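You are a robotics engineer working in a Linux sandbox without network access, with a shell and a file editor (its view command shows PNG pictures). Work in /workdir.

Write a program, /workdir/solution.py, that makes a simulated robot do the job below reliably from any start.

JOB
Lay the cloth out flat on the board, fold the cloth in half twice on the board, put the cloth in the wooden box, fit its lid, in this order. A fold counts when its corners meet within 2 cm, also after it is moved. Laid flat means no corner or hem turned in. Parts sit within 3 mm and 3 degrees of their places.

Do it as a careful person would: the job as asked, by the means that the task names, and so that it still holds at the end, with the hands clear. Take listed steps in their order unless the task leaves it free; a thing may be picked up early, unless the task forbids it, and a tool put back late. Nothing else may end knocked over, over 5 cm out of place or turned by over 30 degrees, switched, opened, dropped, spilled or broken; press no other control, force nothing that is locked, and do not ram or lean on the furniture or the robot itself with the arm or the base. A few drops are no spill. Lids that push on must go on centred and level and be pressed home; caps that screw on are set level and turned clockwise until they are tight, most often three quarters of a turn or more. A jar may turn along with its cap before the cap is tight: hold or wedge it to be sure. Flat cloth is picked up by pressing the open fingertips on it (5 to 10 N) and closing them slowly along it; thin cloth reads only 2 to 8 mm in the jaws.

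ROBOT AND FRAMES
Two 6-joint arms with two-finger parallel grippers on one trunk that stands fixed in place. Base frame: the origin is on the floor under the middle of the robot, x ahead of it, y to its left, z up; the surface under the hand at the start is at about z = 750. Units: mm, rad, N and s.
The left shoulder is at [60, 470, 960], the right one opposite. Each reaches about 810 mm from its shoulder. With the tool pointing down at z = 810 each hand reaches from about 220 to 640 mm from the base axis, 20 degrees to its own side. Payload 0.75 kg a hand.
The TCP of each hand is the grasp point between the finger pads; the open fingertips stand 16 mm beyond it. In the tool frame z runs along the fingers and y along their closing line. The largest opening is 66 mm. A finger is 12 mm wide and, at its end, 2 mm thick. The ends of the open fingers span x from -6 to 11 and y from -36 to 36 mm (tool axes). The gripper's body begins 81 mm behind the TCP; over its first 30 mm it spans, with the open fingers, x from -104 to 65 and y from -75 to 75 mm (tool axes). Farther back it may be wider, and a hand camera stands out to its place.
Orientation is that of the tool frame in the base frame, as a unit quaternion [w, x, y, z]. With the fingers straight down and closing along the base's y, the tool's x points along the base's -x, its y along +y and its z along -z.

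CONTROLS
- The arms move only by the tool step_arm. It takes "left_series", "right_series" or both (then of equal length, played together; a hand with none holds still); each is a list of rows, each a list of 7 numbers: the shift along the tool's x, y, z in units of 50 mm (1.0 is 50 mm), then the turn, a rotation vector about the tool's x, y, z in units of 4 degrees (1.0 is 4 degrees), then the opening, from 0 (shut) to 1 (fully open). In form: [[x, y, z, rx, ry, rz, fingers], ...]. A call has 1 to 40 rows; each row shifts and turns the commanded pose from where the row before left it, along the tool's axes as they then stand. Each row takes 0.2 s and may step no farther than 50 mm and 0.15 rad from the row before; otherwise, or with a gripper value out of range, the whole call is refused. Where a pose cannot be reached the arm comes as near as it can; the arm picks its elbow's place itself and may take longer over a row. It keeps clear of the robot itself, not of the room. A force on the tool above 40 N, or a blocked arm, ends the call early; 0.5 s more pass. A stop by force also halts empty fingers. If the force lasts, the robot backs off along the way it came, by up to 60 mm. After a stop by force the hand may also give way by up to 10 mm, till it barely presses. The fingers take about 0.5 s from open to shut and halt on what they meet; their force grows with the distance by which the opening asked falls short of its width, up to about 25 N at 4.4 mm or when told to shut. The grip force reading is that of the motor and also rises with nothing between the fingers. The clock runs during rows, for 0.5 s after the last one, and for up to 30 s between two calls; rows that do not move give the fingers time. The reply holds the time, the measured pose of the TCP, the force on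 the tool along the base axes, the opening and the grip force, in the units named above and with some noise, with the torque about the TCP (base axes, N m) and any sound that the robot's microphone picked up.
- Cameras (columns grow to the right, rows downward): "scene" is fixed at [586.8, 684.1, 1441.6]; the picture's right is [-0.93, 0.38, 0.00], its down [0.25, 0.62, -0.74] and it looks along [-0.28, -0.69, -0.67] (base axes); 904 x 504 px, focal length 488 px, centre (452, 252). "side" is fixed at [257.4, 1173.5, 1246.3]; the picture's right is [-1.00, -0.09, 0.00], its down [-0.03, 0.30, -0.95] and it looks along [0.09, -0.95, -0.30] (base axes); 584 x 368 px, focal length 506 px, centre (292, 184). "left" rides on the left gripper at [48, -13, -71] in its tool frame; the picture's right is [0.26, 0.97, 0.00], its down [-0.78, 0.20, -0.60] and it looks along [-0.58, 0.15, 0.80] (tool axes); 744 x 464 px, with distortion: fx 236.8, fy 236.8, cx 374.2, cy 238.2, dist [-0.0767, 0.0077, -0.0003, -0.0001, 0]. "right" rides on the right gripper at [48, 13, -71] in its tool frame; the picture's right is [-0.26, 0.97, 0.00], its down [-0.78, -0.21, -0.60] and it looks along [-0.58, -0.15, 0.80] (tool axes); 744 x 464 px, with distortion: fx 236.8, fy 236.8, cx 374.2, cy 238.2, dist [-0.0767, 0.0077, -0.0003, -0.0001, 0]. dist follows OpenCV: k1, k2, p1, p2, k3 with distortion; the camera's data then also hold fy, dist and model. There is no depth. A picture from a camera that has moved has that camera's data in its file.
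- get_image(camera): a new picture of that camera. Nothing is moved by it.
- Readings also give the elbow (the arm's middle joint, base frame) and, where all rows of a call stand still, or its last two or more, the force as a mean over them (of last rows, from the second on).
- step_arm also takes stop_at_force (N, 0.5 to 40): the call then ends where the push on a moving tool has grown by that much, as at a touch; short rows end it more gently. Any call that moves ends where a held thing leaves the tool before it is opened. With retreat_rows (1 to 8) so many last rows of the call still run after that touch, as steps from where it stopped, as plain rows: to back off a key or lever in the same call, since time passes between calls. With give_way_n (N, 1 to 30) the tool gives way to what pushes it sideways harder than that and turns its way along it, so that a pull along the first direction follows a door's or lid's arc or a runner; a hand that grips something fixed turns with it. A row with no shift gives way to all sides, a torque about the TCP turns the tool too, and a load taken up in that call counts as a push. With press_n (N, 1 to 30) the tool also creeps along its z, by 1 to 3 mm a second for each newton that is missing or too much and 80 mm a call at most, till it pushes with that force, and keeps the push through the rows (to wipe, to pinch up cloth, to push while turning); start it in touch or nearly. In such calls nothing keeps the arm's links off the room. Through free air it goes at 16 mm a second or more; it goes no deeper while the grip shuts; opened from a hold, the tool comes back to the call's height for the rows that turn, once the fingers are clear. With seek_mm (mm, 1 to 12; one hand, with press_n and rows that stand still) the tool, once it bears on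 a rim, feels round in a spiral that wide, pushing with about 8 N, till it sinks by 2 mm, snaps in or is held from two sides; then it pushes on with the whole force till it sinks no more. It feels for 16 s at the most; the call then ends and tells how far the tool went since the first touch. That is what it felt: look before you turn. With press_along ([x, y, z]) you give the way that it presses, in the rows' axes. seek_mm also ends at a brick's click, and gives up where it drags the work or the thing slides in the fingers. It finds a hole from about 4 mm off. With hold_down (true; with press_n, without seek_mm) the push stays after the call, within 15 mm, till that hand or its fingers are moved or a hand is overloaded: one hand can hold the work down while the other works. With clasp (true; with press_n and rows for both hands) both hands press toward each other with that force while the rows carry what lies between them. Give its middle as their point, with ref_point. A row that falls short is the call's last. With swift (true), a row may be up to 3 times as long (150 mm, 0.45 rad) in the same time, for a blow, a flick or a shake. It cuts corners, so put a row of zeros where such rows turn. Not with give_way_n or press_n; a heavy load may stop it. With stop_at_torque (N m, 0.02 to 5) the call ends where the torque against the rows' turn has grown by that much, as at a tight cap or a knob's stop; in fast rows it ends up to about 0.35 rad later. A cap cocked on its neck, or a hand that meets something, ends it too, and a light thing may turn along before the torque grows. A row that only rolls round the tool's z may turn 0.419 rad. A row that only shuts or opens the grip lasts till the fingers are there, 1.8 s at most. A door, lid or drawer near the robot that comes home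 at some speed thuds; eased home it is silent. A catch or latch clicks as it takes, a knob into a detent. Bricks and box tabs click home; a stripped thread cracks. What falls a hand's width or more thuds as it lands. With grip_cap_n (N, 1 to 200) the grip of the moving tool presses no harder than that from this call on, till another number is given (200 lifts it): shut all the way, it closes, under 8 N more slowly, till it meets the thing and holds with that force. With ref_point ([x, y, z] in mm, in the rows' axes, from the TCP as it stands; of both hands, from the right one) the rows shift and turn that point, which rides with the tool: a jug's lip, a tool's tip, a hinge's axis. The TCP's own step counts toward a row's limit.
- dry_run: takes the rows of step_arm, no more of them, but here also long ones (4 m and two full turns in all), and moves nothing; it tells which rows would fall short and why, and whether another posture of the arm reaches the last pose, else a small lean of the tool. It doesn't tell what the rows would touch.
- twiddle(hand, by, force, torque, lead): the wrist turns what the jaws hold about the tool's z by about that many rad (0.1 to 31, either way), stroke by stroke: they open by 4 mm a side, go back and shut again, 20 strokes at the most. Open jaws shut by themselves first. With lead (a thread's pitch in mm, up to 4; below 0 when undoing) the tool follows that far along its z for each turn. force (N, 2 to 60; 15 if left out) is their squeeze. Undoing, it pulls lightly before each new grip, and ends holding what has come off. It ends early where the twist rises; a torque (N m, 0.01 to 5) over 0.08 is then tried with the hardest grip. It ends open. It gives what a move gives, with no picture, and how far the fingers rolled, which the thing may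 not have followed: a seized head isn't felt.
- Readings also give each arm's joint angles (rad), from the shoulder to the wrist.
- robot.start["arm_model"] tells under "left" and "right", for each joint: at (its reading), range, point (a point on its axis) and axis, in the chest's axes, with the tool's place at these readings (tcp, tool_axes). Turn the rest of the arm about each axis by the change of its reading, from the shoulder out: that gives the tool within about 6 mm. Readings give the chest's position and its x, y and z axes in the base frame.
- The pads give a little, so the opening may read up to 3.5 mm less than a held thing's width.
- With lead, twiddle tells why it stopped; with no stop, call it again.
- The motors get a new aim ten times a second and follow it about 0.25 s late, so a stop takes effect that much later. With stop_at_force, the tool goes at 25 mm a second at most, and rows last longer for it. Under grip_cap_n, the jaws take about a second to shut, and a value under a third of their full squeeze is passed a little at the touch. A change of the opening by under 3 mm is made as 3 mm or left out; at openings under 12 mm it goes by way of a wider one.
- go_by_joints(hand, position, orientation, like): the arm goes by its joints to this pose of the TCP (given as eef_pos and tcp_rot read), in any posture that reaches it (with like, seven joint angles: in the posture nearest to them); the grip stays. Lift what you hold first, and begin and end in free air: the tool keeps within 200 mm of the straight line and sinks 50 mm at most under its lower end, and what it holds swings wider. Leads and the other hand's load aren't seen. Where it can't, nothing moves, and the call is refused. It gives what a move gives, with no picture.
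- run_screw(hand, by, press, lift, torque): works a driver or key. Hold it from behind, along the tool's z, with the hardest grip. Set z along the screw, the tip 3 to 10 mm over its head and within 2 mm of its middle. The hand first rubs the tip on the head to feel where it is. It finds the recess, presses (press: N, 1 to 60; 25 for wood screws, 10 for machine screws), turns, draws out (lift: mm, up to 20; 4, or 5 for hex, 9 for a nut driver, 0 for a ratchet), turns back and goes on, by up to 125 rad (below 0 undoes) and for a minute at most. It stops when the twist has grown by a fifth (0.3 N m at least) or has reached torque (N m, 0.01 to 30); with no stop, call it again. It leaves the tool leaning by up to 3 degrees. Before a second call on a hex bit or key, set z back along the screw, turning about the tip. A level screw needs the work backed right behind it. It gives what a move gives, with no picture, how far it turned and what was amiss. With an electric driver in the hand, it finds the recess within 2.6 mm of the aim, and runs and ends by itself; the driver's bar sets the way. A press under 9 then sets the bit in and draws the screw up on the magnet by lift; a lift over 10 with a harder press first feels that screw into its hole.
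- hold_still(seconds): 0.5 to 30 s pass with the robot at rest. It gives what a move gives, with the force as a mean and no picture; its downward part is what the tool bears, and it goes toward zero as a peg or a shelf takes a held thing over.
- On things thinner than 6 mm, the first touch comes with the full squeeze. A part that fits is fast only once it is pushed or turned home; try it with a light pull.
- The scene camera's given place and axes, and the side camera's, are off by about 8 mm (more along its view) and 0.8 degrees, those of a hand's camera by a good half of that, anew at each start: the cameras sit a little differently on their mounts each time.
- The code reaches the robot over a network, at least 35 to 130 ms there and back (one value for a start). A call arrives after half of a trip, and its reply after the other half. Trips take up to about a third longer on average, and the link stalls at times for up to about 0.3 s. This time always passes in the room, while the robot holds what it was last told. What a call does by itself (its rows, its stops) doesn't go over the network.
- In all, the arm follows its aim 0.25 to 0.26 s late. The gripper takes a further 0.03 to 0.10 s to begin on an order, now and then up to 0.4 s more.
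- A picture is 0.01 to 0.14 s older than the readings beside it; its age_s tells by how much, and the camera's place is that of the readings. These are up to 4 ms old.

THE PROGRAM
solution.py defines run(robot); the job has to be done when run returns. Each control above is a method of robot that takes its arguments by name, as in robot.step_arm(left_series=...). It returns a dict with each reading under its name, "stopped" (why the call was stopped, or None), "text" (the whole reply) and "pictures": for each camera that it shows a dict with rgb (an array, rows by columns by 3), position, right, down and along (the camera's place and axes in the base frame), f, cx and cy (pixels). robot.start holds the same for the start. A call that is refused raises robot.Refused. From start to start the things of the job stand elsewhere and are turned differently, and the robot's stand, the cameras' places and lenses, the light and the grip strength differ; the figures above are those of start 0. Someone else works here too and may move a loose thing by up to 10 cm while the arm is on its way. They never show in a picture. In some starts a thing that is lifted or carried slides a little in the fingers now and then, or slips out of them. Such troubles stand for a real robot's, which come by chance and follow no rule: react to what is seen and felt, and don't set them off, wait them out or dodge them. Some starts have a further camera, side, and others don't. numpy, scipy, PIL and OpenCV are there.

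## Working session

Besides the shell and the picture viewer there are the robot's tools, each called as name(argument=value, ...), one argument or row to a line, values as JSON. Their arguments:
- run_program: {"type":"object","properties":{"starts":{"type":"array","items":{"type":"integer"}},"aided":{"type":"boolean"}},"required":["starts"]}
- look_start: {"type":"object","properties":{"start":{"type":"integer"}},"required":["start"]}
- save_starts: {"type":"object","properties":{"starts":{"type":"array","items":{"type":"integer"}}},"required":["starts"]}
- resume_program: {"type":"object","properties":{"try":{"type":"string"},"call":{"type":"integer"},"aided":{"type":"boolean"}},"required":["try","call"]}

Start 0 reads:
time_s: 0.0
left_eef_pos: [285.2, 43.6, 1036.5]
left_tcp_rot: [-0.004, 0.002, 1.0, 0.008]
left_force: [-0.6, 0.9, -1.1]
left_torque: [-0.02, -0.03, -0.02]
left_width: 66.0
left_grasp_force: 0.1
left_joint angles: [1.086, 0.466, 0.0, 0.988, 0.0, 1.707, 1.08]
left_elbow: [147.8, 304.1, 1200.9]
right_eef_pos: [360.2, -210.8, 1005.9]
right_tcp_rot: [-0.006, -0.002, 1.0, -0.005]
right_force: [-0.4, -0.1, 0.6]
right_torque: [0.01, -0.03, -0.02]
right_width: 66.0
right_grasp_force: 0.0
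right_joint angles: [0.712, 0.147, 0.0, 1.566, 0.0, 1.445, 0.709]
right_elbow: [138.0, -403.0, 1247.9]
chest position: [0.1, 0.1, 959.9]
chest axes: [[1.0, 0.0, 0.0], [0.0, 1.0, 0.0], [0.0, 0.0, 1.0]]
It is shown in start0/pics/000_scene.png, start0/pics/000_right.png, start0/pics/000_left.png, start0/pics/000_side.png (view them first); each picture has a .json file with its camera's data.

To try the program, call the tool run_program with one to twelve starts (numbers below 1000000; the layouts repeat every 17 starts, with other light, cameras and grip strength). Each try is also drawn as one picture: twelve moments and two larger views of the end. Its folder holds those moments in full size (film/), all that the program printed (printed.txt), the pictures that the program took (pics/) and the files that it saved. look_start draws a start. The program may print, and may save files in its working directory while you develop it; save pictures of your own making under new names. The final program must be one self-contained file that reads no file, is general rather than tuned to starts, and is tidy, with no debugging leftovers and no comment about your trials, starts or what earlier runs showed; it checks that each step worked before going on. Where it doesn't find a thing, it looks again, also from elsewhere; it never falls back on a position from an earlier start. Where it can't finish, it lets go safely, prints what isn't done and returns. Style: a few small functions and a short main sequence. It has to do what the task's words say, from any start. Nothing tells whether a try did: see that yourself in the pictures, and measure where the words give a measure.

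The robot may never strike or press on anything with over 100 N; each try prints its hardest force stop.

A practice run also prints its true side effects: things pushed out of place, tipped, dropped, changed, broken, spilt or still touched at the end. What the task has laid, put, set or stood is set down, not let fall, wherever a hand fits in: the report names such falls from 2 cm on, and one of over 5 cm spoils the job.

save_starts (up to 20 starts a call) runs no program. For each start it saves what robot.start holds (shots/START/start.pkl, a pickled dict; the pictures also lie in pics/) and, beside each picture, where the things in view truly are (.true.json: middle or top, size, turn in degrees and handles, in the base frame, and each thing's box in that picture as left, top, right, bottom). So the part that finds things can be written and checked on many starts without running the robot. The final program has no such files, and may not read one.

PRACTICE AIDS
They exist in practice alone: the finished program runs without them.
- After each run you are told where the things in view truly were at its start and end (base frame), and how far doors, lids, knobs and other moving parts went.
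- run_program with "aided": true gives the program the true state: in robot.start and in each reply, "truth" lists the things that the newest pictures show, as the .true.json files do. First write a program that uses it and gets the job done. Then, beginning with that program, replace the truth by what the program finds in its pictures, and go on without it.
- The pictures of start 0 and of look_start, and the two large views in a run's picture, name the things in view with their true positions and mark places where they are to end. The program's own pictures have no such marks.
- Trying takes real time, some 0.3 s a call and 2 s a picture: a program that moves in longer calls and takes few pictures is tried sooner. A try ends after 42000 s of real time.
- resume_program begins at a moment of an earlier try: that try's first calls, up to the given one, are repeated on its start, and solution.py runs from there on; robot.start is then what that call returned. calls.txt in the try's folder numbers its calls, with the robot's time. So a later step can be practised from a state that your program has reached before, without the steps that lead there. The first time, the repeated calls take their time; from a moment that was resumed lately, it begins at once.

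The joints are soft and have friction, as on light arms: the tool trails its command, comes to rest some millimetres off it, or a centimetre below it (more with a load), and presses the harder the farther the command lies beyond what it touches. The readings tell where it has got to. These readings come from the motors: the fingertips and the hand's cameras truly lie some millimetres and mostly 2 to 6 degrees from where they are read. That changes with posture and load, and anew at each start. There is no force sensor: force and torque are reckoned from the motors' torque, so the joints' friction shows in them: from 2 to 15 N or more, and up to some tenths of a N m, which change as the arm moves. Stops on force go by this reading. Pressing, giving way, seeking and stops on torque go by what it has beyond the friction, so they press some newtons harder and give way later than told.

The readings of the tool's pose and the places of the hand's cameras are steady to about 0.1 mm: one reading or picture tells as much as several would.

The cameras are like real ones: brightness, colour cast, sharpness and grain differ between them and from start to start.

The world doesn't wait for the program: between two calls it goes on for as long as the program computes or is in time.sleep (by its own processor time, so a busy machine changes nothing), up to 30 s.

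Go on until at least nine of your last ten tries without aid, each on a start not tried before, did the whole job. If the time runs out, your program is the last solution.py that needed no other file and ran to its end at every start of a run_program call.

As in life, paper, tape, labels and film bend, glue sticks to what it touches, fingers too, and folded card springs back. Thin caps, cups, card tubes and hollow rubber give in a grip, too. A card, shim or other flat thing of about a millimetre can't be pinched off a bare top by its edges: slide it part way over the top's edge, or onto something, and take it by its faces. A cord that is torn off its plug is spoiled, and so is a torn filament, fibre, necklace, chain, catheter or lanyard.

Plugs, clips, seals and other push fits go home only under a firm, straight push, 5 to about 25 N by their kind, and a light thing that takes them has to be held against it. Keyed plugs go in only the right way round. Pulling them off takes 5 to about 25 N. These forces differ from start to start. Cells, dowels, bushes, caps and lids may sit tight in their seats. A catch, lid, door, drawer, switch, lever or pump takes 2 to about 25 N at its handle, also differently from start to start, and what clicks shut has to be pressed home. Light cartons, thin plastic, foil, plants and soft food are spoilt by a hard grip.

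```bash
cd /workdir && ls -laR . | head -50 && cat start0/pics/*.json; nproc; free -g; python3 -c "import cv2, numpy, scipy; print(cv2.__version__, numpy.__version__, scipy.__version__)"
```

```text
.:
total 16
drwxr-xr-x  4 agent agent 4096 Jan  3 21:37 .
drwxr-xr-x 22 root  root  4096 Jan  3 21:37 ..
drwxr-xr-x  2 agent agent 4096 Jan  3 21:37 pics
drwxr-xr-x  3 agent agent 4096 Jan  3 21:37 start0

./pics:
total 8
drwxr-xr-x 2 agent agent 4096 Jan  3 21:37 .
drwxr-xr-x 4 agent agent 4096 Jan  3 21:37 ..

./start0:
total 12
drwxr-xr-x 3 agent agent 4096 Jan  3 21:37 .
drwxr-xr-x 4 agent agent 4096 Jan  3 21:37 ..
drwxr-xr-x 2 agent agent 4096 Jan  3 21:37 pics

./start0/pics:
total 1868
drwxr-xr-x 2 agent agent   4096 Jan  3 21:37 .
drwxr-xr-x 3 agent agent   4096 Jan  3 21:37 ..
-rw-r--r-- 1 agent agent    274 Jan  1  1970 000_left.json
-rw-r--r-- 1 agent agent 456923 Jan  1  1970 000_left.png
-rw-r--r-- 1 agent agent    277 Jan  1  1970 000_right.json
-rw-r--r-- 1 agent agent 438064 Jan  1  1970 000_right.png
-rw-r--r-- 1 agent agent    195 Jan  1  1970 000_scene.json
-rw-r--r-- 1 agent agent 662147 Jan  1  1970 000_scene.png
-rw-r--r-- 1 agent agent    198 Jan  1  1970 000_side.json
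-rw-r--r-- 1 agent agent 326061 Jan  1  1970 000_side.png
{"position": [237.6, 30.6, 1108.3], "right": [-0.2524, 0.9674, 0.0192], "down": [0.7813, 0.192, 0.5938], "along": [0.5708, 0.1648, -0.8044], "f": 236.8, "cx": 374.2, "cy": 238.2, "fy": 236.8, "dist": [-0.0767, 0.0077, -0.0003, -0.0001, 0], "model": "radial", "age_s": 0.044}{"position": [311.8, -197.2, 1077.7], "right": [0.2525, 0.9676, -0.0122], "down": [0.7837, -0.1971, 0.589], "along": [0.5675, -0.1583, -0.808], "f": 236.8, "cx": 374.2, "cy": 238.2, "fy": 236.8, "dist": [-0.0767, 0.0077, -0.0003, -0.0001, 0], "model": "radial", "age_s": 0.043}{"position": [586.8, 684.1, 1441.6], "right": [-0.9269, 0.3752, 0.0], "down": [0.2504, 0.6186, -0.7447], "along": [-0.2794, -0.6903, -0.6674], "f": 488.1, "cx": 452.0, "cy": 252.0, "age_s": 0.02}{"position": [257.4, 1173.5, 1246.3], "right": [-0.9955, -0.0945, 0.0], "down": [-0.0284, 0.2991, -0.9538], "along": [0.0901, -0.9495, -0.3004], "f": 505.5, "cx": 292.0, "cy": 184.0, "age_s": 0.025}2
               total        used        free      shared  buff/cache   available
Mem:               3           0           3           0           0           3
Swap:              0           0           0
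4.12.0 2.3.5 1.16.1
```

View /workdir/start0/pics/000_scene.png

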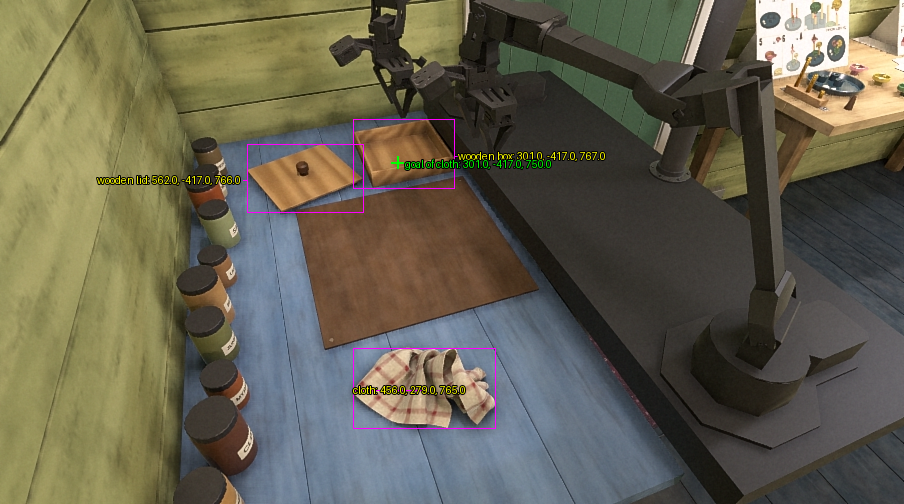

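View /workdir/start0/pics/000_right.png

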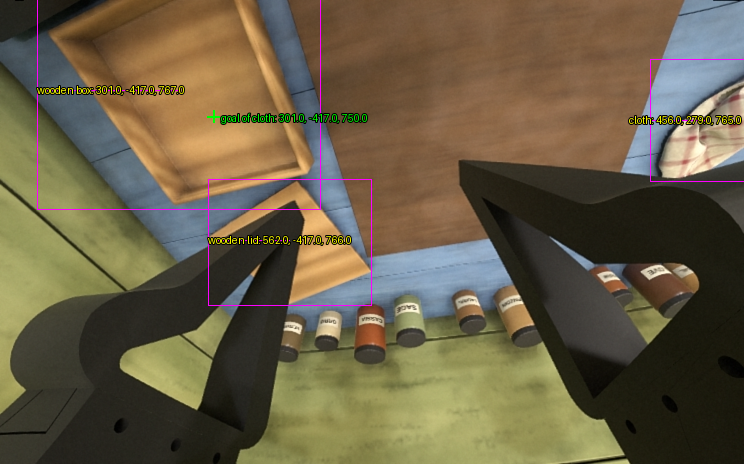

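View /workdir/start0/pics/000_left.png

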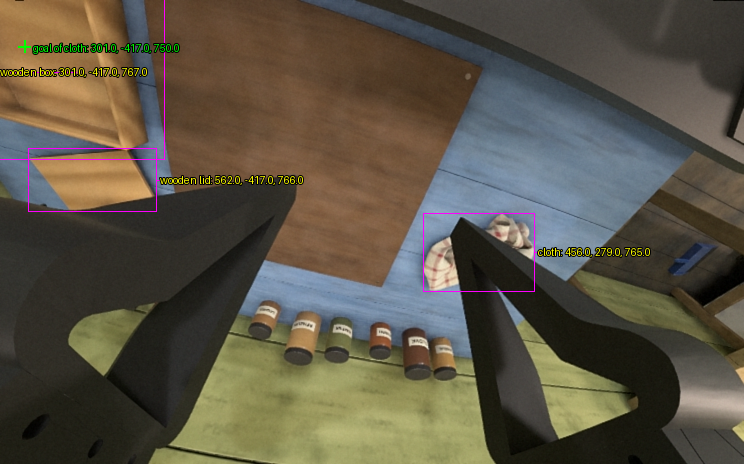

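View /workdir/start0/pics/000_side.png

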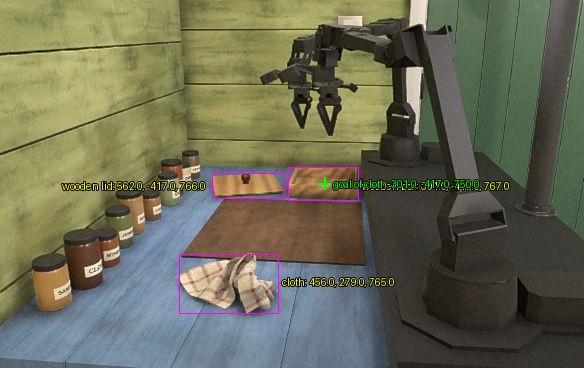

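save_starts(
  starts=[0,1,2,3,4,5,6,7,8,9,10,11,12,13,14,15,16,17,18,19],
)

```text
shots/0: start.pkl, pics/000_scene.true.json, pics/000_right.true.json, pics/000_left.true.json, pics/000_side.true.json
shots/1: start.pkl, pics/000_scene.true.json, pics/000_right.true.json, pics/000_left.true.json, pics/000_side.true.json
shots/2: start.pkl, pics/000_scene.true.json, pics/000_right.true.json, pics/000_left.true.json, pics/000_side.true.json
shots/3: start.pkl, pics/000_scene.true.json, pics/000_right.true.json, pics/000_left.true.json, pics/000_side.true.json
shots/4: start.pkl, pics/000_scene.true.json, pics/000_right.true.json, pics/000_left.true.json, pics/000_side.true.json
shots/5: start.pkl, pics/000_scene.true.json, pics/000_right.true.json, pics/000_left.true.json, pics/000_side.true.json
shots/6: start.pkl, pics/000_scene.true.json, pics/000_right.true.json, pics/000_left.true.json, pics/000_side.true.json
shots/7: start.pkl, pics/000_scene.true.json, pics/000_right.true.json, pics/000_left.true.json, pics/000_side.true.json
shots/8: start.pkl, pics/000_scene.true.json, pics/000_right.true.json, pics/000_left.true.json, pics/000_side.true.json
shots/9: start.pkl, pics/000_scene.true.json, pics/000_right.true.json, pics/000_left.true.json, pics/000_side.true.json
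shots/10: start.pkl, pics/000_scene.true.json, pics/000_right.true.json, pics/000_left.true.json, pics/000_side.true.json
shots/11: start.pkl, pics/000_scene.true.json, pics/000_right.true.json, pics/000_left.true.json, pics/000_side.true.json
shots/12: start.pkl, pics/000_scene.true.json, pics/000_right.true.json, pics/000_left.true.json, pics/000_side.true.json
shots/13: start.pkl, pics/000_scene.true.json, pics/000_right.true.json, pics/000_left.true.json, pics/000_side.true.json
shots/14: start.pkl, pics/000_scene.true.json, pics/000_right.true.json, pics/000_left.true.json, pics/000_side.true.json
shots/15: start.pkl, pics/000_scene.true.json, pics/000_right.true.json, pics/000_left.true.json, pics/000_side.true.json
shots/16: start.pkl, pics/000_scene.true.json, pics/000_right.true.json, pics/000_left.true.json, pics/000_side.true.json
shots/17: start.pkl, pics/000_scene.true.json, pics/000_right.true.json, pics/000_left.true.json, pics/000_side.true.json
shots/18: start.pkl, pics/000_scene.true.json, pics/000_right.true.json, pics/000_left.true.json, pics/000_side.true.json
shots/19: start.pkl, pics/000_scene.true.json, pics/000_right.true.json, pics/000_left.true.json, pics/000_side.true.json
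```

```bash
cd /workdir && ls shots/0 shots/0/pics; cat shots/0/pics/000_scene.true.json; echo; python3 -c "
import pickle
d=pickle.load(open('shots/0/start.pkl','rb'))
for k,v in d.items():
    if k=='pictures':
        for c,p in v.items(): print(c,{a:(b if a!='rgb' else b.shape) for a,b in p.items()})
    else: print(k,repr(v))
"
```

```text
shots/0:
pics
start.pkl

shots/0/pics:
000_left.json
000_left.png
000_left.true.json
000_right.json
000_right.png
000_right.true.json
000_scene.json
000_scene.png
000_scene.true.json
000_side.json
000_side.png
000_side.true.json
{"time_s": 0.0, "things": [{"name": "cloth", "centre": [456.0, 279.0, 765.0], "corners": [[419.0, 360.0, 745.0], [372.0, 281.0, 751.0], [490.0, 192.0, 757.0], [586.0, 238.0, 751.0]], "top_z": 820.0, "own_corners": [[426.0, 346.0, 745.0], [372.0, 281.0, 751.0], [552.0, 269.0, 745.0], [464.0, 349.0, 746.0]], "lies_open": 0.23, "box": [353, 348, 495, 428]}, {"name": "board", "top": [398.0, -69.0, 750.0], "size": [410.0, 410.0], "yaw": -91.0}, {"name": "cloth box", "top": [301.0, -417.0, 750.0], "size": [200.0, 200.0], "yaw": -91.0}, {"name": "wooden lid", "centre": [562.0, -417.0, 766.0], "size": [216.0, 216.0, 44.0], "yaw": -73.0, "tilt": 0, "foot_top_z": [744.0, 788.0], "box": [247, 144, 363, 212]}, {"name": "wooden box", "centre": [301.0, -417.0, 767.0], "size": [216.0, 216.0, 45.0], "yaw": -91.0, "tilt": 0, "foot_top_z": [744.0, 789.0], "box": [353, 119, 454, 188]}]}
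stopped None
text 'time_s: 0.0\nleft_eef_pos: [285.2, 43.6, 1036.5]\nleft_tcp_rot: [-0.004, 0.002, 1.0, 0.008]\nleft_force: [-0.6, 0.9, -1.1]\nleft_torque: [-0.02, -0.03, -0.02]\nleft_width: 66.0\nleft_grasp_force: 0.1\nleft_joint angles: [1.086, 0.466, 0.0, 0.988, 0.0, 1.707, 1.08]\nleft_elbow: [147.8, 304.1, 1200.9]\nright_eef_pos: [360.2, -210.8, 1005.9]\nright_tcp_rot: [-0.006, -0.002, 1.0, -0.005]\nright_force: [-0.4, -0.1, 0.6]\nright_torque: [0.01, -0.03, -0.02]\nright_width: 66.0\nright_grasp_force: 0.0\nright_joint angles: [0.712, 0.147, 0.0, 1.566, 0.0, 1.445, 0.709]\nright_elbow: [138.0, -403.0, 1247.9]\nchest position: [0.1, 0.1, 959.9]\nchest axes: [[1.0, 0.0, 0.0], [0.0, 1.0, 0.0], [0.0, 0.0, 1.0]]'
time_s 0.0
left_eef_pos [285.2, 43.6, 1036.5]
left_tcp_rot [-0.004, 0.002, 1.0, 0.008]
left_force [-0.6, 0.9, -1.1]
left_torque [-0.02, -0.03, -0.02]
left_width 66.0
left_grasp_force 0.1
left_joint angles [1.086, 0.466, 0.0, 0.988, 0.0, 1.707, 1.08]
left_elbow [147.8, 304.1, 1200.9]
right_eef_pos [360.2, -210.8, 1005.9]
right_tcp_rot [-0.006, -0.002, 1.0, -0.005]
right_force [-0.4, -0.1, 0.6]
right_torque [0.01, -0.03, -0.02]
right_width 66.0
right_grasp_force 0.0
right_joint angles [0.712, 0.147, 0.0, 1.566, 0.0, 1.445, 0.709]
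right_elbow [138.0, -403.0, 1247.9]
chest position [0.1, 0.1, 959.9]
chest axes [[1.0, 0.0, 0.0], [0.0, 1.0, 0.0], [0.0, 0.0, 1.0]]
scene {'position': array([ 586.8,  684.1, 1441.6]), 'right': array([-0.9269,  0.3752,  0.    ]), 'down': array([ 0.2504,  0.6186, -0.7447]), 'along': array([-0.2794, -0.6903, -0.6674]), 'f': 488.1, 'cx': 452.0, 'cy': 252.0, 'age_s': 0.02, 'rgb': (504, 904, 3)}
right {'position': array([ 311.8, -197.2, 1077.7]), 'right': array([ 0.2525,  0.9676, -0.0122]), 'down': array([ 0.7837, -0.1971,  0.589 ]), 'along': array([ 0.5675, -0.1583, -0.808 ]), 'f': 236.8, 'cx': 374.2, 'cy': 238.2, 'fy': 236.8, 'dist': array([-0.0767,  0.0077, -0.0003, -0.0001,  0.    ]), 'model': 'radial', 'age_s': 0.043, 'rgb': (464, 744, 3)}
left {'position': array([ 237.6,   30.6, 1108.3]), 'right': array([-0.2524,  0.9674,  0.0192]), 'down': array([0.7813, 0.192 , 0.5938]), 'along': array([ 0.5708,  0.1648, -0.8044]), 'f': 236.8, 'cx': 374.2, 'cy': 238.2, 'fy': 236.8, 'dist': array([-0.0767,  0.0077, -0.0003, -0.0001,  0.    ]), 'model': 'radial', 'age_s': 0.044, 'rgb': (464, 744, 3)}
side {'position': array([ 257.4, 1173.5, 1246.3]), 'right': array([-0.9955, -0.0945,  0.    ]), 'down': array([-0.0284,  0.2991, -0.9538]), 'along': array([ 0.0901, -0.9495, -0.3004]), 'f': 505.5, 'cx': 292.0, 'cy': 184.0, 'age_s': 0.025, 'rgb': (368, 584, 3)}
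arm_model {'left': {'at': [1.08507, 0.46635, 0.0, 0.98716, 0.0, 1.70676, 1.07984], 'range': [[-3.05433, 3.05433], [-1.81514, 1.22173], [0.0, 0.0], [0.03491, 3.10669], [-3.05433, 3.05433], [-1.8326, 2.19911], [-3.05433, 3.05433]], 'point': [[60.0, 470.0, -48.0], [60.0, 470.0, 0.0], [60.0, 470.0, 0.0], [147.8, 303.7, 241.2], [240.5, 128.0, 264.6], [286.9, 40.2, 276.2], [286.0, 41.9, 171.5]], 'axis': [[0.0, 0.0, -1.0], [0.8843, 0.4668, 0.0], [0.0, 0.0, 0.0], [0.8843, 0.4668, 0.0], [-0.4636, 0.8783, -0.1169], [0.8843, 0.4668, 0.0], [0.0087, -0.0166, 0.9998]], 'slides': [False, False, False, False, False, False, False], 'tcp': [285.2, 43.5, 76.5], 'tool_axes': [[-1.0, 0.0043, 0.008], [0.0045, 0.9999, 0.0166], [-0.0079, 0.0166, -0.9998]]}, 'right': {'at': [0.71279, 0.14731, 0.0, 1.56539, 0.00035, 1.44566, 0.70895], 'range': [[-3.05433, 3.05433], [-1.81514, 1.22173], [0.0, 0.0], [0.03491, 3.10669], [-3.05433, 3.05433], [-1.8326, 2.19911], [-3.05433, 3.05433]], 'point': [[60.0, -470.0, -48.1], [60.0, -470.0, 0.0], [60.0, -470.0, 0.0], [137.9, -402.7, 288.0], [287.7, -273.2, 259.7], [362.6, -208.5, 245.6], [361.2, -209.6, 140.9]], 'axis': [[0.0, 0.0, 1.0], [-0.6539, 0.7566, 0.0], [0.0, 0.0, 0.0], [-0.6539, 0.7566, 0.0], [0.749, 0.6473, -0.1414], [-0.6539, 0.7566, 0.0003], [-0.0129, -0.0108, -0.9999]], 'slides': [False, False, False, False, False, False, False], 'tcp': [360.1, -210.6, 45.9], 'tool_axes': [[-0.9999, -0.0029, 0.0121], [-0.003, 0.9999, -0.0107], [-0.0121, -0.0108, -0.9999]]}}
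```

```bash
cd /workdir && mkdir -p tmp && python3 -c "
import pickle, json, numpy as np, cv2
for s in range(20):
    d=pickle.load(open(f'shots/{s}/start.pkl','rb'))
    t=json.load(open(f'shots/{s}/pics/000_scene.true.json'))
    print(s, list(d['pictures']), d['pictures']['scene']['position'], d['pictures']['scene']['f'], d['pictures']['scene']['rgb'].shape, d['left_eef_pos'], d['right_eef_pos'], d['chest position'])
    print('   ',t)
ims=[]
for s in range(20):
    d=pickle.load(open(f'shots/{s}/start.pkl','rb'))
    im=cv2.resize(d['pictures']['scene']['rgb'][:,:,::-1].copy(),(904,504))
    cv2.putText(im,str(s),(10,40),0,1.2,(0,0,255),2)
    ims.append(im)
for k in range(0,20,4):
    cv2.imwrite(f'tmp/sc{k//4}.png',np.vstack([np.hstack(ims[k:k+2]),np.hstack(ims[k+2:k+4])]))
"
```

```text
0 ['scene', 'right', 'left', 'side'] [ 586.8  684.1 1441.6] 488.1 (504, 904, 3) [285.2, 43.6, 1036.5] [360.2, -210.8, 1005.9] [0.1, 0.1, 959.9]
    {'time_s': 0.0, 'things': [{'name': 'cloth', 'centre': [456.0, 279.0, 765.0], 'corners': [[419.0, 360.0, 745.0], [372.0, 281.0, 751.0], [490.0, 192.0, 757.0], [586.0, 238.0, 751.0]], 'top_z': 820.0, 'own_corners': [[426.0, 346.0, 745.0], [372.0, 281.0, 751.0], [552.0, 269.0, 745.0], [464.0, 349.0, 746.0]], 'lies_open': 0.23, 'box': [353, 348, 495, 428]}, {'name': 'board', 'top': [398.0, -69.0, 750.0], 'size': [410.0, 410.0], 'yaw': -91.0}, {'name': 'cloth box', 'top': [301.0, -417.0, 750.0], 'size': [200.0, 200.0], 'yaw': -91.0}, {'name': 'wooden lid', 'centre': [562.0, -417.0, 766.0], 'size': [216.0, 216.0, 44.0], 'yaw': -73.0, 'tilt': 0, 'foot_top_z': [744.0, 788.0], 'box': [247, 144, 363, 212]}, {'name': 'wooden box', 'centre': [301.0, -417.0, 767.0], 'size': [216.0, 216.0, 45.0], 'yaw': -91.0, 'tilt': 0, 'foot_top_z': [744.0, 789.0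], 'box': [353, 119, 454, 188]}]}
1 ['scene', 'right', 'left', 'side'] [ 636.9  563.9 1483.5] 465.4 (504, 904, 3) [286.7, 29.7, 1041.9] [381.0, -380.5, 1018.5] [-0.1, 0.0, 959.9]
    {'time_s': 0.0, 'things': [{'name': 'cloth', 'centre': [465.0, 190.0, 755.0], 'corners': [[422.0, 267.0, 742.0], [370.0, 185.0, 748.0], [524.0, 105.0, 750.0], [599.0, 157.0, 752.0]], 'top_z': 800.0, 'own_corners': [[426.0, 253.0, 739.0], [370.0, 185.0, 748.0], [577.0, 173.0, 739.0], [466.0, 266.0, 740.0]], 'lies_open': 0.26, 'box': [362, 351, 509, 431]}, {'name': 'board', 'top': [434.0, -149.0, 744.0], 'size': [410.0, 410.0], 'yaw': -91.0}, {'name': 'cloth box', 'top': [337.0, -497.0, 744.0], 'size': [200.0, 200.0], 'yaw': -91.0}, {'name': 'wooden lid', 'centre': [604.0, -496.0, 760.0], 'size': [216.0, 216.0, 44.0], 'yaw': 99.0, 'tilt': 0, 'foot_top_z': [738.0, 782.0], 'box': [231, 156, 342, 228]}, {'name': 'wooden box', 'centre': [337.0, -497.0, 760.0], 'size': [216.0, 216.0, 45.0], 'yaw': -91.0, 'tilt': 0, 'foot_top_z': [738.0, 783.0], 'box': [334, 127, 435, 198]}]}
2 ['scene', 'right', 'left', 'side'] [ 683.8  502.6 1634.5] 423.4 (504, 904, 3) [321.8, 145.5, 1036.3] [358.5, -213.4, 1054.1] [-0.2, -0.2, 960.0]
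    {'time_s': 0.0, 'things': [{'name': 'cloth', 'centre': [427.0, 351.0, 755.0], 'corners': [[404.0, 431.0, 777.0], [342.0, 364.0, 741.0], [425.0, 266.0, 748.0], [542.0, 281.0, 748.0]], 'top_z': 821.0, 'own_corners': [[405.0, 417.0, 734.0], [342.0, 364.0, 741.0], [535.0, 308.0, 734.0], [442.0, 409.0, 734.0]], 'lies_open': 0.22, 'box': [445, 367, 557, 435]}, {'name': 'board', 'top': [421.0, -32.0, 739.0], 'size': [410.0, 410.0], 'yaw': -91.0}, {'name': 'cloth box', 'top': [324.0, -381.0, 739.0], 'size': [200.0, 200.0], 'yaw': -91.0}, {'name': 'wooden lid', 'centre': [600.0, -383.0, 755.0], 'size': [216.0, 216.0, 44.0], 'yaw': -117.0, 'tilt': 0, 'foot_top_z': [733.0, 777.0], 'box': [251, 183, 338, 250]}, {'name': 'wooden box', 'centre': [324.0, -381.0, 755.0], 'size': [216.0, 216.0, 45.0], 'yaw': -91.0, 'tilt': 0, 'foot_top_z': [733.0, 778.0], 'box': [335, 136, 434, 216]}]}
3 ['scene', 'right', 'left', 'side'] [ 720.2  552.9 1486.5] 467.9 (504, 904, 3) [350.3, 32.4, 960.0] [378.6, -357.9, 1036.0] [0.0, 0.0, 960.1]
    {'time_s': 0.0, 'things': [{'name': 'cloth', 'centre': [487.0, 199.0, 766.0], 'corners': [[426.0, 280.0, 765.0], [396.0, 208.0, 755.0], [616.0, 125.0, 745.0], [589.0, 210.0, 745.0]], 'top_z': 813.0, 'own_corners': [[453.0, 255.0, 745.0], [396.0, 208.0, 755.0], [607.0, 171.0, 745.0], [484.0, 267.0, 747.0]], 'lies_open': 0.25, 'box': [373, 348, 518, 428]}, {'name': 'board', 'top': [454.0, -141.0, 750.0], 'size': [410.0, 410.0], 'yaw': -91.0}, {'name': 'cloth box', 'top': [360.0, -490.0, 750.0], 'size': [200.0, 200.0], 'yaw': -91.0}, {'name': 'wooden lid', 'centre': [607.0, -522.0, 766.0], 'size': [216.0, 216.0, 44.0], 'yaw': 91.0, 'tilt': 0, 'foot_top_z': [744.0, 788.0], 'box': [223, 160, 330, 230]}, {'name': 'wooden box', 'centre': [360.0, -490.0, 767.0], 'size':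 [216.0, 216.0, 45.0], 'yaw': -91.0, 'tilt': 0, 'foot_top_z': [744.0, 789.0], 'box': [315, 132, 418, 206]}]}
4 ['scene', 'right', 'left', 'side'] [ 926.9 -265.5 1640.8] 449.1 (504, 904, 3) [351.5, -16.5, 961.3] [173.2, -810.2, 1047.7] [0.1, -0.0, 960.0]
    {'time_s': 0.0, 'things': [{'name': 'cloth', 'centre': [559.0, -369.0, 766.0], 'corners': [[623.0, -292.0, 757.0], [524.0, -282.0, 754.0], [495.0, -447.0, 753.0], [566.0, -511.0, 755.0]], 'top_z': 810.0, 'own_corners': [[615.0, -301.0, 747.0], [524.0, -282.0, 754.0], [586.0, -482.0, 749.0], [638.0, -349.0, 748.0]], 'lies_open': 0.26, 'box': [388, 336, 500, 415]}, {'name': 'board', 'top': [333.0, -627.0, 752.0], 'size': [410.0, 410.0], 'yaw': -137.0}, {'name': 'cloth box', 'top': [15.0, -798.0, 752.0], 'size': [200.0, 200.0], 'yaw': -137.0}, {'name': 'wooden lid', 'centre': [181.0, -1013.0, 768.0], 'size': [216.0, 216.0, 44.0], 'yaw': -152.0, 'tilt': 0, 'foot_top_z': [746.0, 790.0], 'box': [232, 159, 315, 222]}, {'name': 'wooden box', 'centre': [15.0, -798.0, 769.0], 'size': [216.0, 216.0, 45.0], 'yaw': -137.0, 'tilt': 0, 'foot_top_z': [746.0, 791.0], 'box': [322, 127, 418, 203]}, {'name': 'sage jar', 'centre': [466.0, -1000.0, 793.0], 'size': [60.0, 60.0, 94.0], 'yaw': -135.0, 'tilt': 0, 'foot_top_z': [746.0, 840.0], 'box': [191, 236, 233, 279]}, {'name': 'cassia jar', 'centre': [415.0, -1074.0, 801.0], 'size': [66.0, 66.0, 110.0], 'yaw': -156.0, 'tilt': 0, 'foot_top_z': [746.0, 856.0], 'box': [174, 209, 221, 248]}]}
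5 ['scene', 'right', 'left', 'side'] [ 643.3  466.7 1652.1] 434.2 (504, 904, 3) [342.3, 82.1, 990.3] [305.3, -176.2, 1076.6] [0.0, 0.1, 960.0]
    {'time_s': 0.0, 'things': [{'name': 'cloth', 'centre': [425.0, 282.0, 755.0], 'corners': [[364.0, 343.0, 752.0], [341.0, 250.0, 742.0], [497.0, 214.0, 754.0], [568.0, 272.0, 740.0]], 'top_z': 790.0, 'own_corners': [[371.0, 321.0, 740.0], [341.0, 250.0, 742.0], [534.0, 302.0, 740.0], [398.0, 356.0, 741.0]], 'lies_open': 0.24, 'box': [437, 360, 547, 438]}, {'name': 'board', 'top': [431.0, -74.0, 745.0], 'size': [410.0, 410.0], 'yaw': -85.0}, {'name': 'cloth box', 'top': [370.0, -430.0, 745.0], 'size': [200.0, 200.0], 'yaw': -85.0}, {'name': 'wooden lid', 'centre': [656.0, -426.0, 761.0], 'size': [216.0, 216.0, 44.0], 'yaw': 100.0, 'tilt': 0, 'foot_top_z': [739.0, 783.0], 'box': [223, 170, 334, 258]}, {'name': 'wooden box', 'centre': [370.0, -430.0, 761.0], 'size': [216.0, 216.0, 45.0], 'yaw': -85.0, 'tilt': 0, 'foot_top_z': [739.0, 784.0], 'box': [321, 127, 425, 212]}]}
6 ['scene', 'right', 'left', 'side'] [ 571.3  477.1 1662.4] 424.9 (504, 904, 3) [348.2, 48.7, 962.0] [361.3, -208.8, 1013.0] [-0.1, -0.0, 959.8]
    {'time_s': 0.0, 'things': [{'name': 'cloth', 'centre': [356.0, 301.0, 768.0], 'corners': [[342.0, 393.0, 758.0], [271.0, 315.0, 758.0], [402.0, 216.0, 760.0], [475.0, 243.0, 760.0]], 'top_z': 823.0, 'own_corners': [[333.0, 369.0, 747.0], [271.0, 315.0, 758.0], [458.0, 265.0, 748.0], [373.0, 369.0, 750.0]], 'lies_open': 0.23, 'box': [444, 357, 554, 432]}, {'name': 'board', 'top': [438.0, -94.0, 752.0], 'size': [410.0, 410.0], 'yaw': -84.0}, {'name': 'cloth box', 'top': [384.0, -452.0, 752.0], 'size': [200.0, 200.0], 'yaw': -84.0}, {'name': 'wooden lid', 'centre': [663.0, -409.0, 768.0], 'size': [216.0, 216.0, 44.0], 'yaw':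 -90.0, 'tilt': 0, 'foot_top_z': [746.0, 790.0], 'box': [246, 162, 340, 241]}, {'name': 'wooden box', 'centre': [384.0, -452.0, 769.0], 'size': [216.0, 216.0, 45.0], 'yaw': -84.0, 'tilt': 0, 'foot_top_z': [746.0, 791.0], 'box': [333, 121, 431, 200]}]}
7 ['scene', 'right', 'left', 'side'] [ 109.7  580.3 1670.9] 548.7 (504, 904, 3) [187.2, 470.0, 912.9] [187.2, -470.2, 913.1] [-0.1, 0.1, 960.1]
    {'time_s': 0.0, 'things': [{'name': 'cloth', 'centre': [321.0, 296.0, 769.0], 'corners': [[363.0, 367.0, 752.0], [242.0, 328.0, 757.0], [338.0, 198.0, 764.0], [427.0, 200.0, 761.0]], 'top_z': 819.0, 'own_corners': [[306.0, 359.0, 750.0], [242.0, 328.0, 757.0], [417.0, 240.0, 752.0], [363.0, 367.0, 752.0]], 'lies_open': 0.25, 'box': [330, 386, 424, 504]}, {'name': 'board', 'top': [369.0, -66.0, 756.0], 'size': [410.0, 410.0], 'yaw': -90.0}, {'name': 'cloth box', 'top': [282.0, -415.0, 755.0], 'size': [200.0, 200.0], 'yaw': -90.0}, {'name': 'wooden lid', 'centre': [532.0, -469.0, 771.0], 'size': [216.0, 216.0, 44.0], 'yaw': 93.0, 'tilt': 0, 'foot_top_z': [749.0, 793.0], 'box': [369, 118, 472, 184]}, {'name': 'wooden box', 'centre': [282.0, -415.0, 772.0], 'size': [216.0, 216.0, 45.0], 'yaw': -90.0, 'tilt': 0, 'foot_top_z': [749.0, 794.0], 'box': [456, 137, 562, 224]}]}
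8 ['scene', 'right', 'left', 'side'] [ 389.9  705.5 1523.3] 557.6 (504, 904, 3) [276.4, 81.9, 1054.8] [329.5, -124.6, 1054.1] [-0.1, -0.1, 960.0]
    {'time_s': 0.0, 'things': [{'name': 'cloth', 'centre': [284.0, 316.0, 748.0], 'corners': [[249.0, 394.0, 745.0], [190.0, 322.0, 741.0], [324.0, 228.0, 732.0], [407.0, 283.0, 741.0]], 'top_z': 791.0, 'own_corners': [[249.0, 375.0, 731.0], [190.0, 322.0, 741.0], [388.0, 297.0, 731.0], [300.0, 395.0, 731.0]], 'lies_open': 0.23, 'box': [393, 320, 539, 421]}, {'name': 'board', 'top': [380.0, -14.0, 736.0], 'size': [410.0, 410.0], 'yaw': -86.0}, {'name': 'cloth box', 'top': [314.0, -369.0, 736.0], 'size': [200.0, 200.0], 'yaw': -86.0}, {'name': 'wooden lid', 'centre': [559.0, -381.0, 752.0], 'size': [216.0, 216.0, 44.0], 'yaw': 7.0, 'tilt': 0, 'foot_top_z': [730.0, 774.0], 'box': [235, 77, 345, 155]}, {'name': 'wooden box', 'centre': [314.0, -369.0, 753.0], 'size': [216.0, 216.0, 45.0], 'yaw': -86.0, 'tilt': 0, 'foot_top_z': [730.0, 775.0], 'box': [341, 58, 455, 144]}]}
9 ['scene', 'right', 'left', 'side'] [ 508.2  985.3 1657.8] 664.2 (504, 904, 3) [342.8, 79.4, 964.1] [357.3, -215.4, 1065.2] [-0.0, -0.1, 960.1]
    {'time_s': 0.0, 'things': [{'name': 'cloth', 'centre': [389.0, 301.0, 766.0], 'corners': [[312.0, 374.0, 749.0], [296.0, 307.0, 751.0], [524.0, 236.0, 761.0], [496.0, 331.0, 764.0]], 'top_z': 816.0, 'own_corners': [[349.0, 350.0, 752.0], [296.0, 307.0, 751.0], [491.0, 280.0, 749.0], [386.0, 388.0, 749.0]], 'lies_open': 0.29, 'box': [368, 370, 510, 461]}, {'name': 'board', 'top': [394.0, -67.0, 754.0], 'size': [410.0, 410.0], 'yaw': -89.0}, {'name': 'cloth box', 'top': [312.0, -419.0, 754.0], 'size': [200.0, 200.0], 'yaw': -89.0}, {'name': 'wooden lid', 'centre': [577.0, -407.0, 770.0], 'size': [216.0, 216.0, 44.0], 'yaw':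 165.0, 'tilt': 0, 'foot_top_z': [748.0, 792.0], 'box': [271, 166, 379, 221]}, {'name': 'wooden box', 'centre': [312.0, -419.0, 770.0], 'size': [216.0, 216.0, 45.0], 'yaw': -89.0, 'tilt': 0, 'foot_top_z': [748.0, 793.0], 'box': [386, 145, 486, 211]}]}
10 ['scene', 'right', 'left', 'side'] [ 619.4  500.5 1645.1] 433.1 (504, 904, 3) [330.6, 122.3, 1054.9] [372.4, -187.4, 991.9] [0.2, 0.0, 960.0]
    {'time_s': 0.0, 'things': [{'name': 'cloth', 'centre': [356.0, 313.0, 757.0], 'corners': [[341.0, 403.0, 747.0], [261.0, 323.0, 743.0], [414.0, 225.0, 746.0], [481.0, 247.0, 736.0]], 'top_z': 814.0, 'own_corners': [[331.0, 371.0, 740.0], [261.0, 323.0, 743.0], [468.0, 276.0, 736.0], [366.0, 385.0, 741.0]], 'lies_open': 0.25, 'box': [441, 347, 555, 414]}, {'name': 'board', 'top': [402.0, -34.0, 741.0], 'size': [410.0, 410.0], 'yaw': -83.0}, {'name': 'cloth box', 'top': [355.0, -392.0, 741.0], 'size': [200.0, 200.0], 'yaw': -83.0}, {'name': 'wooden lid', 'centre': [625.0, -348.0, 757.0], 'size': [216.0, 216.0, 44.0], 'yaw': -75.0, 'tilt': 0, 'foot_top_z': [735.0, 779.0], 'box': [220, 177, 336, 269]}, {'name': 'wooden box', 'centre': [355.0, -392.0, 758.0], 'size': [216.0, 216.0, 45.0], 'yaw': -83.0, 'tilt': 0, 'foot_top_z': [735.0, 780.0], 'box': [310, 132, 417, 213]}]}
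11 ['scene', 'right', 'left', 'side'] [ 761.5  481.7 1593.9] 440.6 (504, 904, 3) [346.8, 60.3, 1000.6] [439.9, -309.3, 1005.2] [-0.2, 0.1, 960.0]
    {'time_s': 0.0, 'things': [{'name': 'cloth', 'centre': [427.0, 307.0, 763.0], 'corners': [[419.0, 409.0, 749.0], [358.0, 374.0, 752.0], [428.0, 208.0, 757.0], [513.0, 192.0, 759.0]], 'top_z': 803.0, 'own_corners': [[422.0, 394.0, 749.0], [361.0, 345.0, 761.0], [510.0, 234.0, 749.0], [477.0, 372.0, 751.0]], 'lies_open': 0.25, 'box': [451, 347, 574, 429]}, {'name': 'board', 'top': [431.0, -74.0, 754.0], 'size': [410.0, 410.0], 'yaw': -92.0}, {'name': 'cloth box', 'top': [329.0, -421.0, 754.0], 'size': [200.0, 200.0], 'yaw': -92.0}, {'name': 'wooden lid', 'centre': [579.0, -428.0, 770.0], 'size': [216.0, 216.0, 44.0], 'yaw': -96.0, 'tilt': 0, 'foot_top_z': [748.0, 792.0], 'box': [229, 176, 337, 258]}, {'name': 'wooden box', 'centre': [329.0, -421.0, 770.0], 'size': [216.0, 216.0, 45.0], 'yaw': -92.0, 'tilt': 0, 'foot_top_z': [748.0, 793.0], 'box': [310, 135, 416, 215]}, {'name': 'sage jar', 'centre': [790.0, -243.0, 795.0], 'size': [60.0, 60.0, 94.0], 'yaw': -90.0, 'tilt': 0, 'foot_top_z': [748.0, 842.0], 'box': [203, 269, 247, 315]}, {'name': 'cassia jar', 'centre': [806.0, -330.0, 803.0], 'size': [66.0, 66.0, 110.0], 'yaw': -111.0, 'tilt': 0, 'foot_top_z': [748.0, 858.0], 'box': [175, 243, 221, 295]}, {'name': 'orris jar', 'centre': [802.0, -429.0, 786.0], 'size': [54.0, 54.0, 76.0], 'yaw': -104.0, 'tilt': 0, 'foot_top_z': [748.0, 824.0], 'box': [172, 229, 204, 251]}]}
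12 ['scene', 'right', 'left', 'side'] [ 574.5  591.7 1543.2] 439.0 (504, 904, 3) [344.8, 72.7, 1037.2] [361.2, -207.3, 986.5] [0.1, 0.1, 960.0]
    {'time_s': 0.0, 'things': [{'name': 'cloth', 'centre': [323.0, 285.0, 763.0], 'corners': [[250.0, 348.0, 743.0], [244.0, 256.0, 755.0], [398.0, 230.0, 754.0], [456.0, 297.0, 757.0]], 'top_z': 809.0, 'own_corners': [[262.0, 338.0, 743.0], [244.0, 256.0, 755.0], [429.0, 312.0, 743.0], [314.0, 359.0, 743.0]], 'lies_open': 0.22, 'box': [443, 349, 557, 424]}, {'name': 'board', 'top': [395.0, -81.0, 748.0], 'size': [410.0, 410.0], 'yaw': -85.0}, {'name': 'cloth box', 'top': [337.0, -438.0, 748.0], 'size': [200.0, 200.0], 'yaw': -85.0}, {'name': 'wooden lid', 'centre': [592.0, -428.0, 764.0], 'size': [216.0, 216.0, 44.0], 'yaw': 179.0, 'tilt': 0, 'foot_top_z': [742.0, 786.0], 'box': [243, 166, 338, 236]}, {'name': 'wooden box', 'centre': [337.0, -438.0, 765.0], 'size': [216.0, 216.0, 45.0], 'yaw': -85.0, 'tilt': 0, 'foot_top_z': [742.0, 787.0], 'box': [328, 139, 425, 208]}]}
13 ['scene', 'right', 'left', 'side'] [ 218.7  695.5 1401.3] 528.2 (504, 904, 3) [344.9, 69.9, 1015.1] [357.6, -215.0, 1059.8] [-0.1, 0.1, 960.1]
    {'time_s': 0.0, 'things': [{'name': 'cloth', 'centre': [390.0, 260.0, 756.0], 'corners': [[411.0, 340.0, 740.0], [307.0, 257.0, 745.0], [454.0, 177.0, 747.0], [522.0, 215.0, 738.0]], 'top_z': 798.0, 'own_corners': [[355.0, 322.0, 738.0], [307.0, 257.0, 745.0], [493.0, 251.0, 738.0], [411.0, 340.0, 740.0]], 'lies_open': 0.24, 'box': [319, 380, 452, 491]}, {'name': 'board', 'top': [402.0, -98.0, 744.0], 'size': [410.0, 410.0], 'yaw': -87.0}, {'name': 'cloth box', 'top': [328.0, -451.0, 743.0], 'size': [200.0, 200.0], 'yaw': -87.0}, {'name': 'wooden lid', 'centre': [594.0, -451.0, 759.0], 'size': [216.0, 216.0, 44.0],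 'yaw': -84.0, 'tilt': 0, 'foot_top_z': [737.0, 781.0], 'box': [350, 164, 443, 211]}, {'name': 'wooden box', 'centre': [328.0, -451.0, 760.0], 'size': [216.0, 216.0, 45.0], 'yaw': -87.0, 'tilt': 0, 'foot_top_z': [737.0, 782.0], 'box': [460, 163, 550, 229]}]}
14 ['scene', 'right', 'left', 'side'] [ 736.6  612.9 1467.2] 456.6 (504, 904, 3) [346.8, 58.3, 964.7] [339.9, -243.6, 1090.0] [0.1, -0.1, 959.9]
    {'time_s': 0.0, 'things': [{'name': 'cloth', 'centre': [447.0, 299.0, 765.0], 'corners': [[394.0, 377.0, 748.0], [351.0, 290.0, 754.0], [505.0, 221.0, 773.0], [582.0, 265.0, 760.0]], 'top_z': 809.0, 'own_corners': [[394.0, 377.0, 748.0], [351.0, 290.0, 754.0], [552.0, 300.0, 748.0], [452.0, 386.0, 749.0]], 'lies_open': 0.26, 'box': [431, 361, 575, 449]}, {'name': 'board', 'top': [450.0, -93.0, 754.0], 'size': [410.0, 410.0], 'yaw': -93.0}, {'name': 'cloth box', 'top': [342.0, -438.0, 754.0], 'size': [200.0, 200.0], 'yaw': -93.0}, {'name': 'wooden lid', 'centre': [626.0, -522.0, 770.0], 'size': [216.0, 216.0, 44.0], 'yaw': -92.0, 'tilt': 0, 'foot_top_z': [748.0, 792.0], 'box': [237, 154, 335, 216]}, {'name': 'wooden box', 'centre': [342.0, -438.0, 770.0], 'size': [216.0, 216.0, 45.0], 'yaw': -93.0, 'tilt': 0, 'foot_top_z': [748.0, 793.0], 'box': [344, 135, 444, 203]}]}
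15 ['scene', 'right', 'left', 'side'] [ 312.3  848.9 1918.9] 597.5 (504, 904, 3) [187.4, 470.7, 913.9] [184.5, -469.6, 910.3] [-2.5, 5.7, 959.9]
    {'time_s': 0.0, 'things': [{'name': 'cloth', 'centre': [402.0, 184.0, 750.0], 'corners': [[361.0, 272.0, 733.0], [312.0, 191.0, 742.0], [463.0, 96.0, 743.0], [537.0, 121.0, 733.0]], 'top_z': 799.0, 'own_corners': [[368.0, 258.0, 733.0], [312.0, 191.0, 742.0], [514.0, 163.0, 733.0], [408.0, 263.0, 734.0]], 'lies_open': 0.25, 'box': [341, 324, 440, 397]}, {'name': 'board', 'top': [374.0, -134.0, 738.0], 'size': [410.0, 410.0], 'yaw': -94.0}, {'name': 'cloth box', 'top': [258.0, -473.0, 738.0], 'size': [200.0, 200.0], 'yaw': -94.0}, {'name': 'wooden lid', 'centre': [501.0, -542.0, 754.0], 'size': [216.0, 216.0, 44.0], 'yaw': -176.0, 'tilt': 0, 'foot_top_z': [732.0, 776.0], 'box': [335, 122, 410, 174]}, {'name': 'wooden box', 'centre': [258.0, -473.0, 755.0], 'size': [216.0, 216.0, 45.0], 'yaw': -94.0, 'tilt': 0, 'foot_top_z': [732.0, 777.0], 'box': [414, 127, 486, 190]}]}
16 ['scene', 'right', 'left', 'side'] [ 617.4  568.2 1633.3] 439.2 (504, 904, 3) [336.9, 103.6, 1021.2] [266.3, -111.0, 1060.7] [-0.0, 0.1, 960.0]
    {'time_s': 0.0, 'things': [{'name': 'cloth', 'centre': [297.0, 347.0, 752.0], 'corners': [[270.0, 459.0, 736.0], [210.0, 374.0, 743.0], [406.0, 253.0, 748.0], [405.0, 330.0, 736.0]], 'top_z': 797.0, 'own_corners': [[270.0, 459.0, 736.0], [210.0, 374.0, 743.0], [396.0, 288.0, 736.0], [329.0, 430.0, 736.0]], 'lies_open': 0.28, 'box': [463, 332, 583, 414]}, {'name': 'board', 'top': [384.0, -1.0, 741.0], 'size': [410.0, 410.0], 'yaw': -84.0}, {'name': 'cloth box', 'top': [331.0, -359.0, 741.0], 'size': [200.0, 200.0], 'yaw': -84.0}, {'name': 'wooden lid', 'centre': [613.0, -424.0, 757.0], 'size': [216.0, 216.0, 44.0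], 'yaw': -168.0, 'tilt': 0, 'foot_top_z': [735.0, 779.0], 'box': [219, 151, 328, 232]}, {'name': 'wooden box', 'centre': [331.0, -359.0, 757.0], 'size': [216.0, 216.0, 45.0], 'yaw': -84.0, 'tilt': 0, 'foot_top_z': [735.0, 780.0], 'box': [324, 125, 429, 209]}]}
17 ['scene', 'right', 'left', 'side'] [ 404.3  979.4 2243.5] 692.4 (504, 904, 3) [343.3, 80.3, 1031.4] [351.9, -224.7, 993.4] [0.0, -0.1, 959.9]
    {'time_s': 0.0, 'things': [{'name': 'cloth', 'centre': [456.0, 279.0, 752.0], 'corners': [[419.0, 360.0, 733.0], [372.0, 281.0, 739.0], [490.0, 192.0, 744.0], [586.0, 238.0, 738.0]], 'top_z': 808.0, 'own_corners': [[426.0, 346.0, 733.0], [372.0, 281.0, 739.0], [552.0, 269.0, 733.0], [464.0, 349.0, 734.0]], 'lies_open': 0.23, 'box': [357, 344, 448, 410]}, {'name': 'board', 'top': [398.0, -69.0, 738.0], 'size': [410.0, 410.0], 'yaw': -91.0}, {'name': 'cloth box', 'top': [301.0, -417.0, 738.0], 'size': [200.0, 200.0], 'yaw': -91.0}, {'name': 'wooden lid', 'centre': [562.0, -417.0, 754.0], 'size': [216.0, 216.0, 44.0], 'yaw': -73.0, 'tilt': 0, 'foot_top_z': [732.0, 776.0], 'box': [320, 125, 412, 197]}, {'name': 'wooden box', 'centre': [301.0, -417.0, 754.0], 'size': [216.0, 216.0, 45.0], 'yaw': -91.0, 'tilt': 0, 'foot_top_z': [732.0, 777.0], 'box': [416, 118, 495, 186]}]}
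18 ['scene', 'right', 'left', 'side'] [ 731.3  279.7 1687.3] 444.8 (504, 904, 3) [284.9, 44.6, 1062.9] [349.5, -282.2, 1062.5] [-0.1, -0.1, 960.1]
    {'time_s': 0.0, 'things': [{'name': 'cloth', 'centre': [465.0, 190.0, 752.0], 'corners': [[422.0, 267.0, 738.0], [370.0, 185.0, 745.0], [524.0, 105.0, 747.0], [599.0, 157.0, 749.0]], 'top_z': 796.0, 'own_corners': [[426.0, 253.0, 735.0], [370.0, 185.0, 745.0], [577.0, 173.0, 735.0], [466.0, 266.0, 736.0]], 'lies_open': 0.26, 'box': [447, 341, 557, 421]}, {'name': 'board', 'top': [434.0, -149.0, 740.0], 'size': [410.0, 410.0], 'yaw': -91.0}, {'name': 'cloth box', 'top': [337.0, -497.0, 740.0], 'size': [200.0, 200.0], 'yaw': -91.0}, {'name': 'wooden lid', 'centre': [604.0, -496.0, 756.0], 'size': [216.0, 216.0, 44.0], 'yaw': 99.0, 'tilt': 0, 'foot_top_z': [734.0, 778.0], 'box': [198, 183, 322, 283]}, {'name': 'wooden box', 'centre': [337.0, -497.0, 757.0], 'size': [216.0, 216.0, 45.0], 'yaw': -91.0, 'tilt': 0, 'foot_top_z': [734.0, 779.0], 'box': [283, 121, 399, 217]}]}
19 ['scene', 'right', 'left', 'side'] [ 689.3  701.6 1419.9] 552.5 (504, 904, 3) [342.1, 84.3, 997.5] [370.2, -192.5, 1032.4] [0.0, 0.1, 959.9]
    {'time_s': 0.0, 'things': [{'name': 'cloth', 'centre': [427.0, 351.0, 757.0], 'corners': [[404.0, 431.0, 779.0], [342.0, 364.0, 743.0], [425.0, 266.0, 750.0], [542.0, 281.0, 750.0]], 'top_z': 823.0, 'own_corners': [[405.0, 417.0, 736.0], [342.0, 364.0, 743.0], [535.0, 308.0, 736.0], [442.0, 409.0, 736.0]], 'lies_open': 0.22, 'box': [416, 342, 574, 430]}, {'name': 'board', 'top': [421.0, -32.0, 741.0], 'size': [410.0, 410.0], 'yaw': -91.0}, {'name': 'cloth box', 'top': [324.0, -381.0, 741.0], 'size': [200.0, 200.0], 'yaw': -91.0}, {'name': 'wooden lid', 'centre': [600.0, -383.0, 757.0], 'size': [216.0, 216.0, 44.0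], 'yaw': -117.0, 'tilt': 0, 'foot_top_z': [735.0, 779.0], 'box': [208, 131, 331, 190]}, {'name': 'wooden box', 'centre': [324.0, -381.0, 758.0], 'size': [216.0, 216.0, 45.0], 'yaw': -91.0, 'tilt': 0, 'foot_top_z': [735.0, 780.0], 'box': [332, 89, 451, 168]}]}
```

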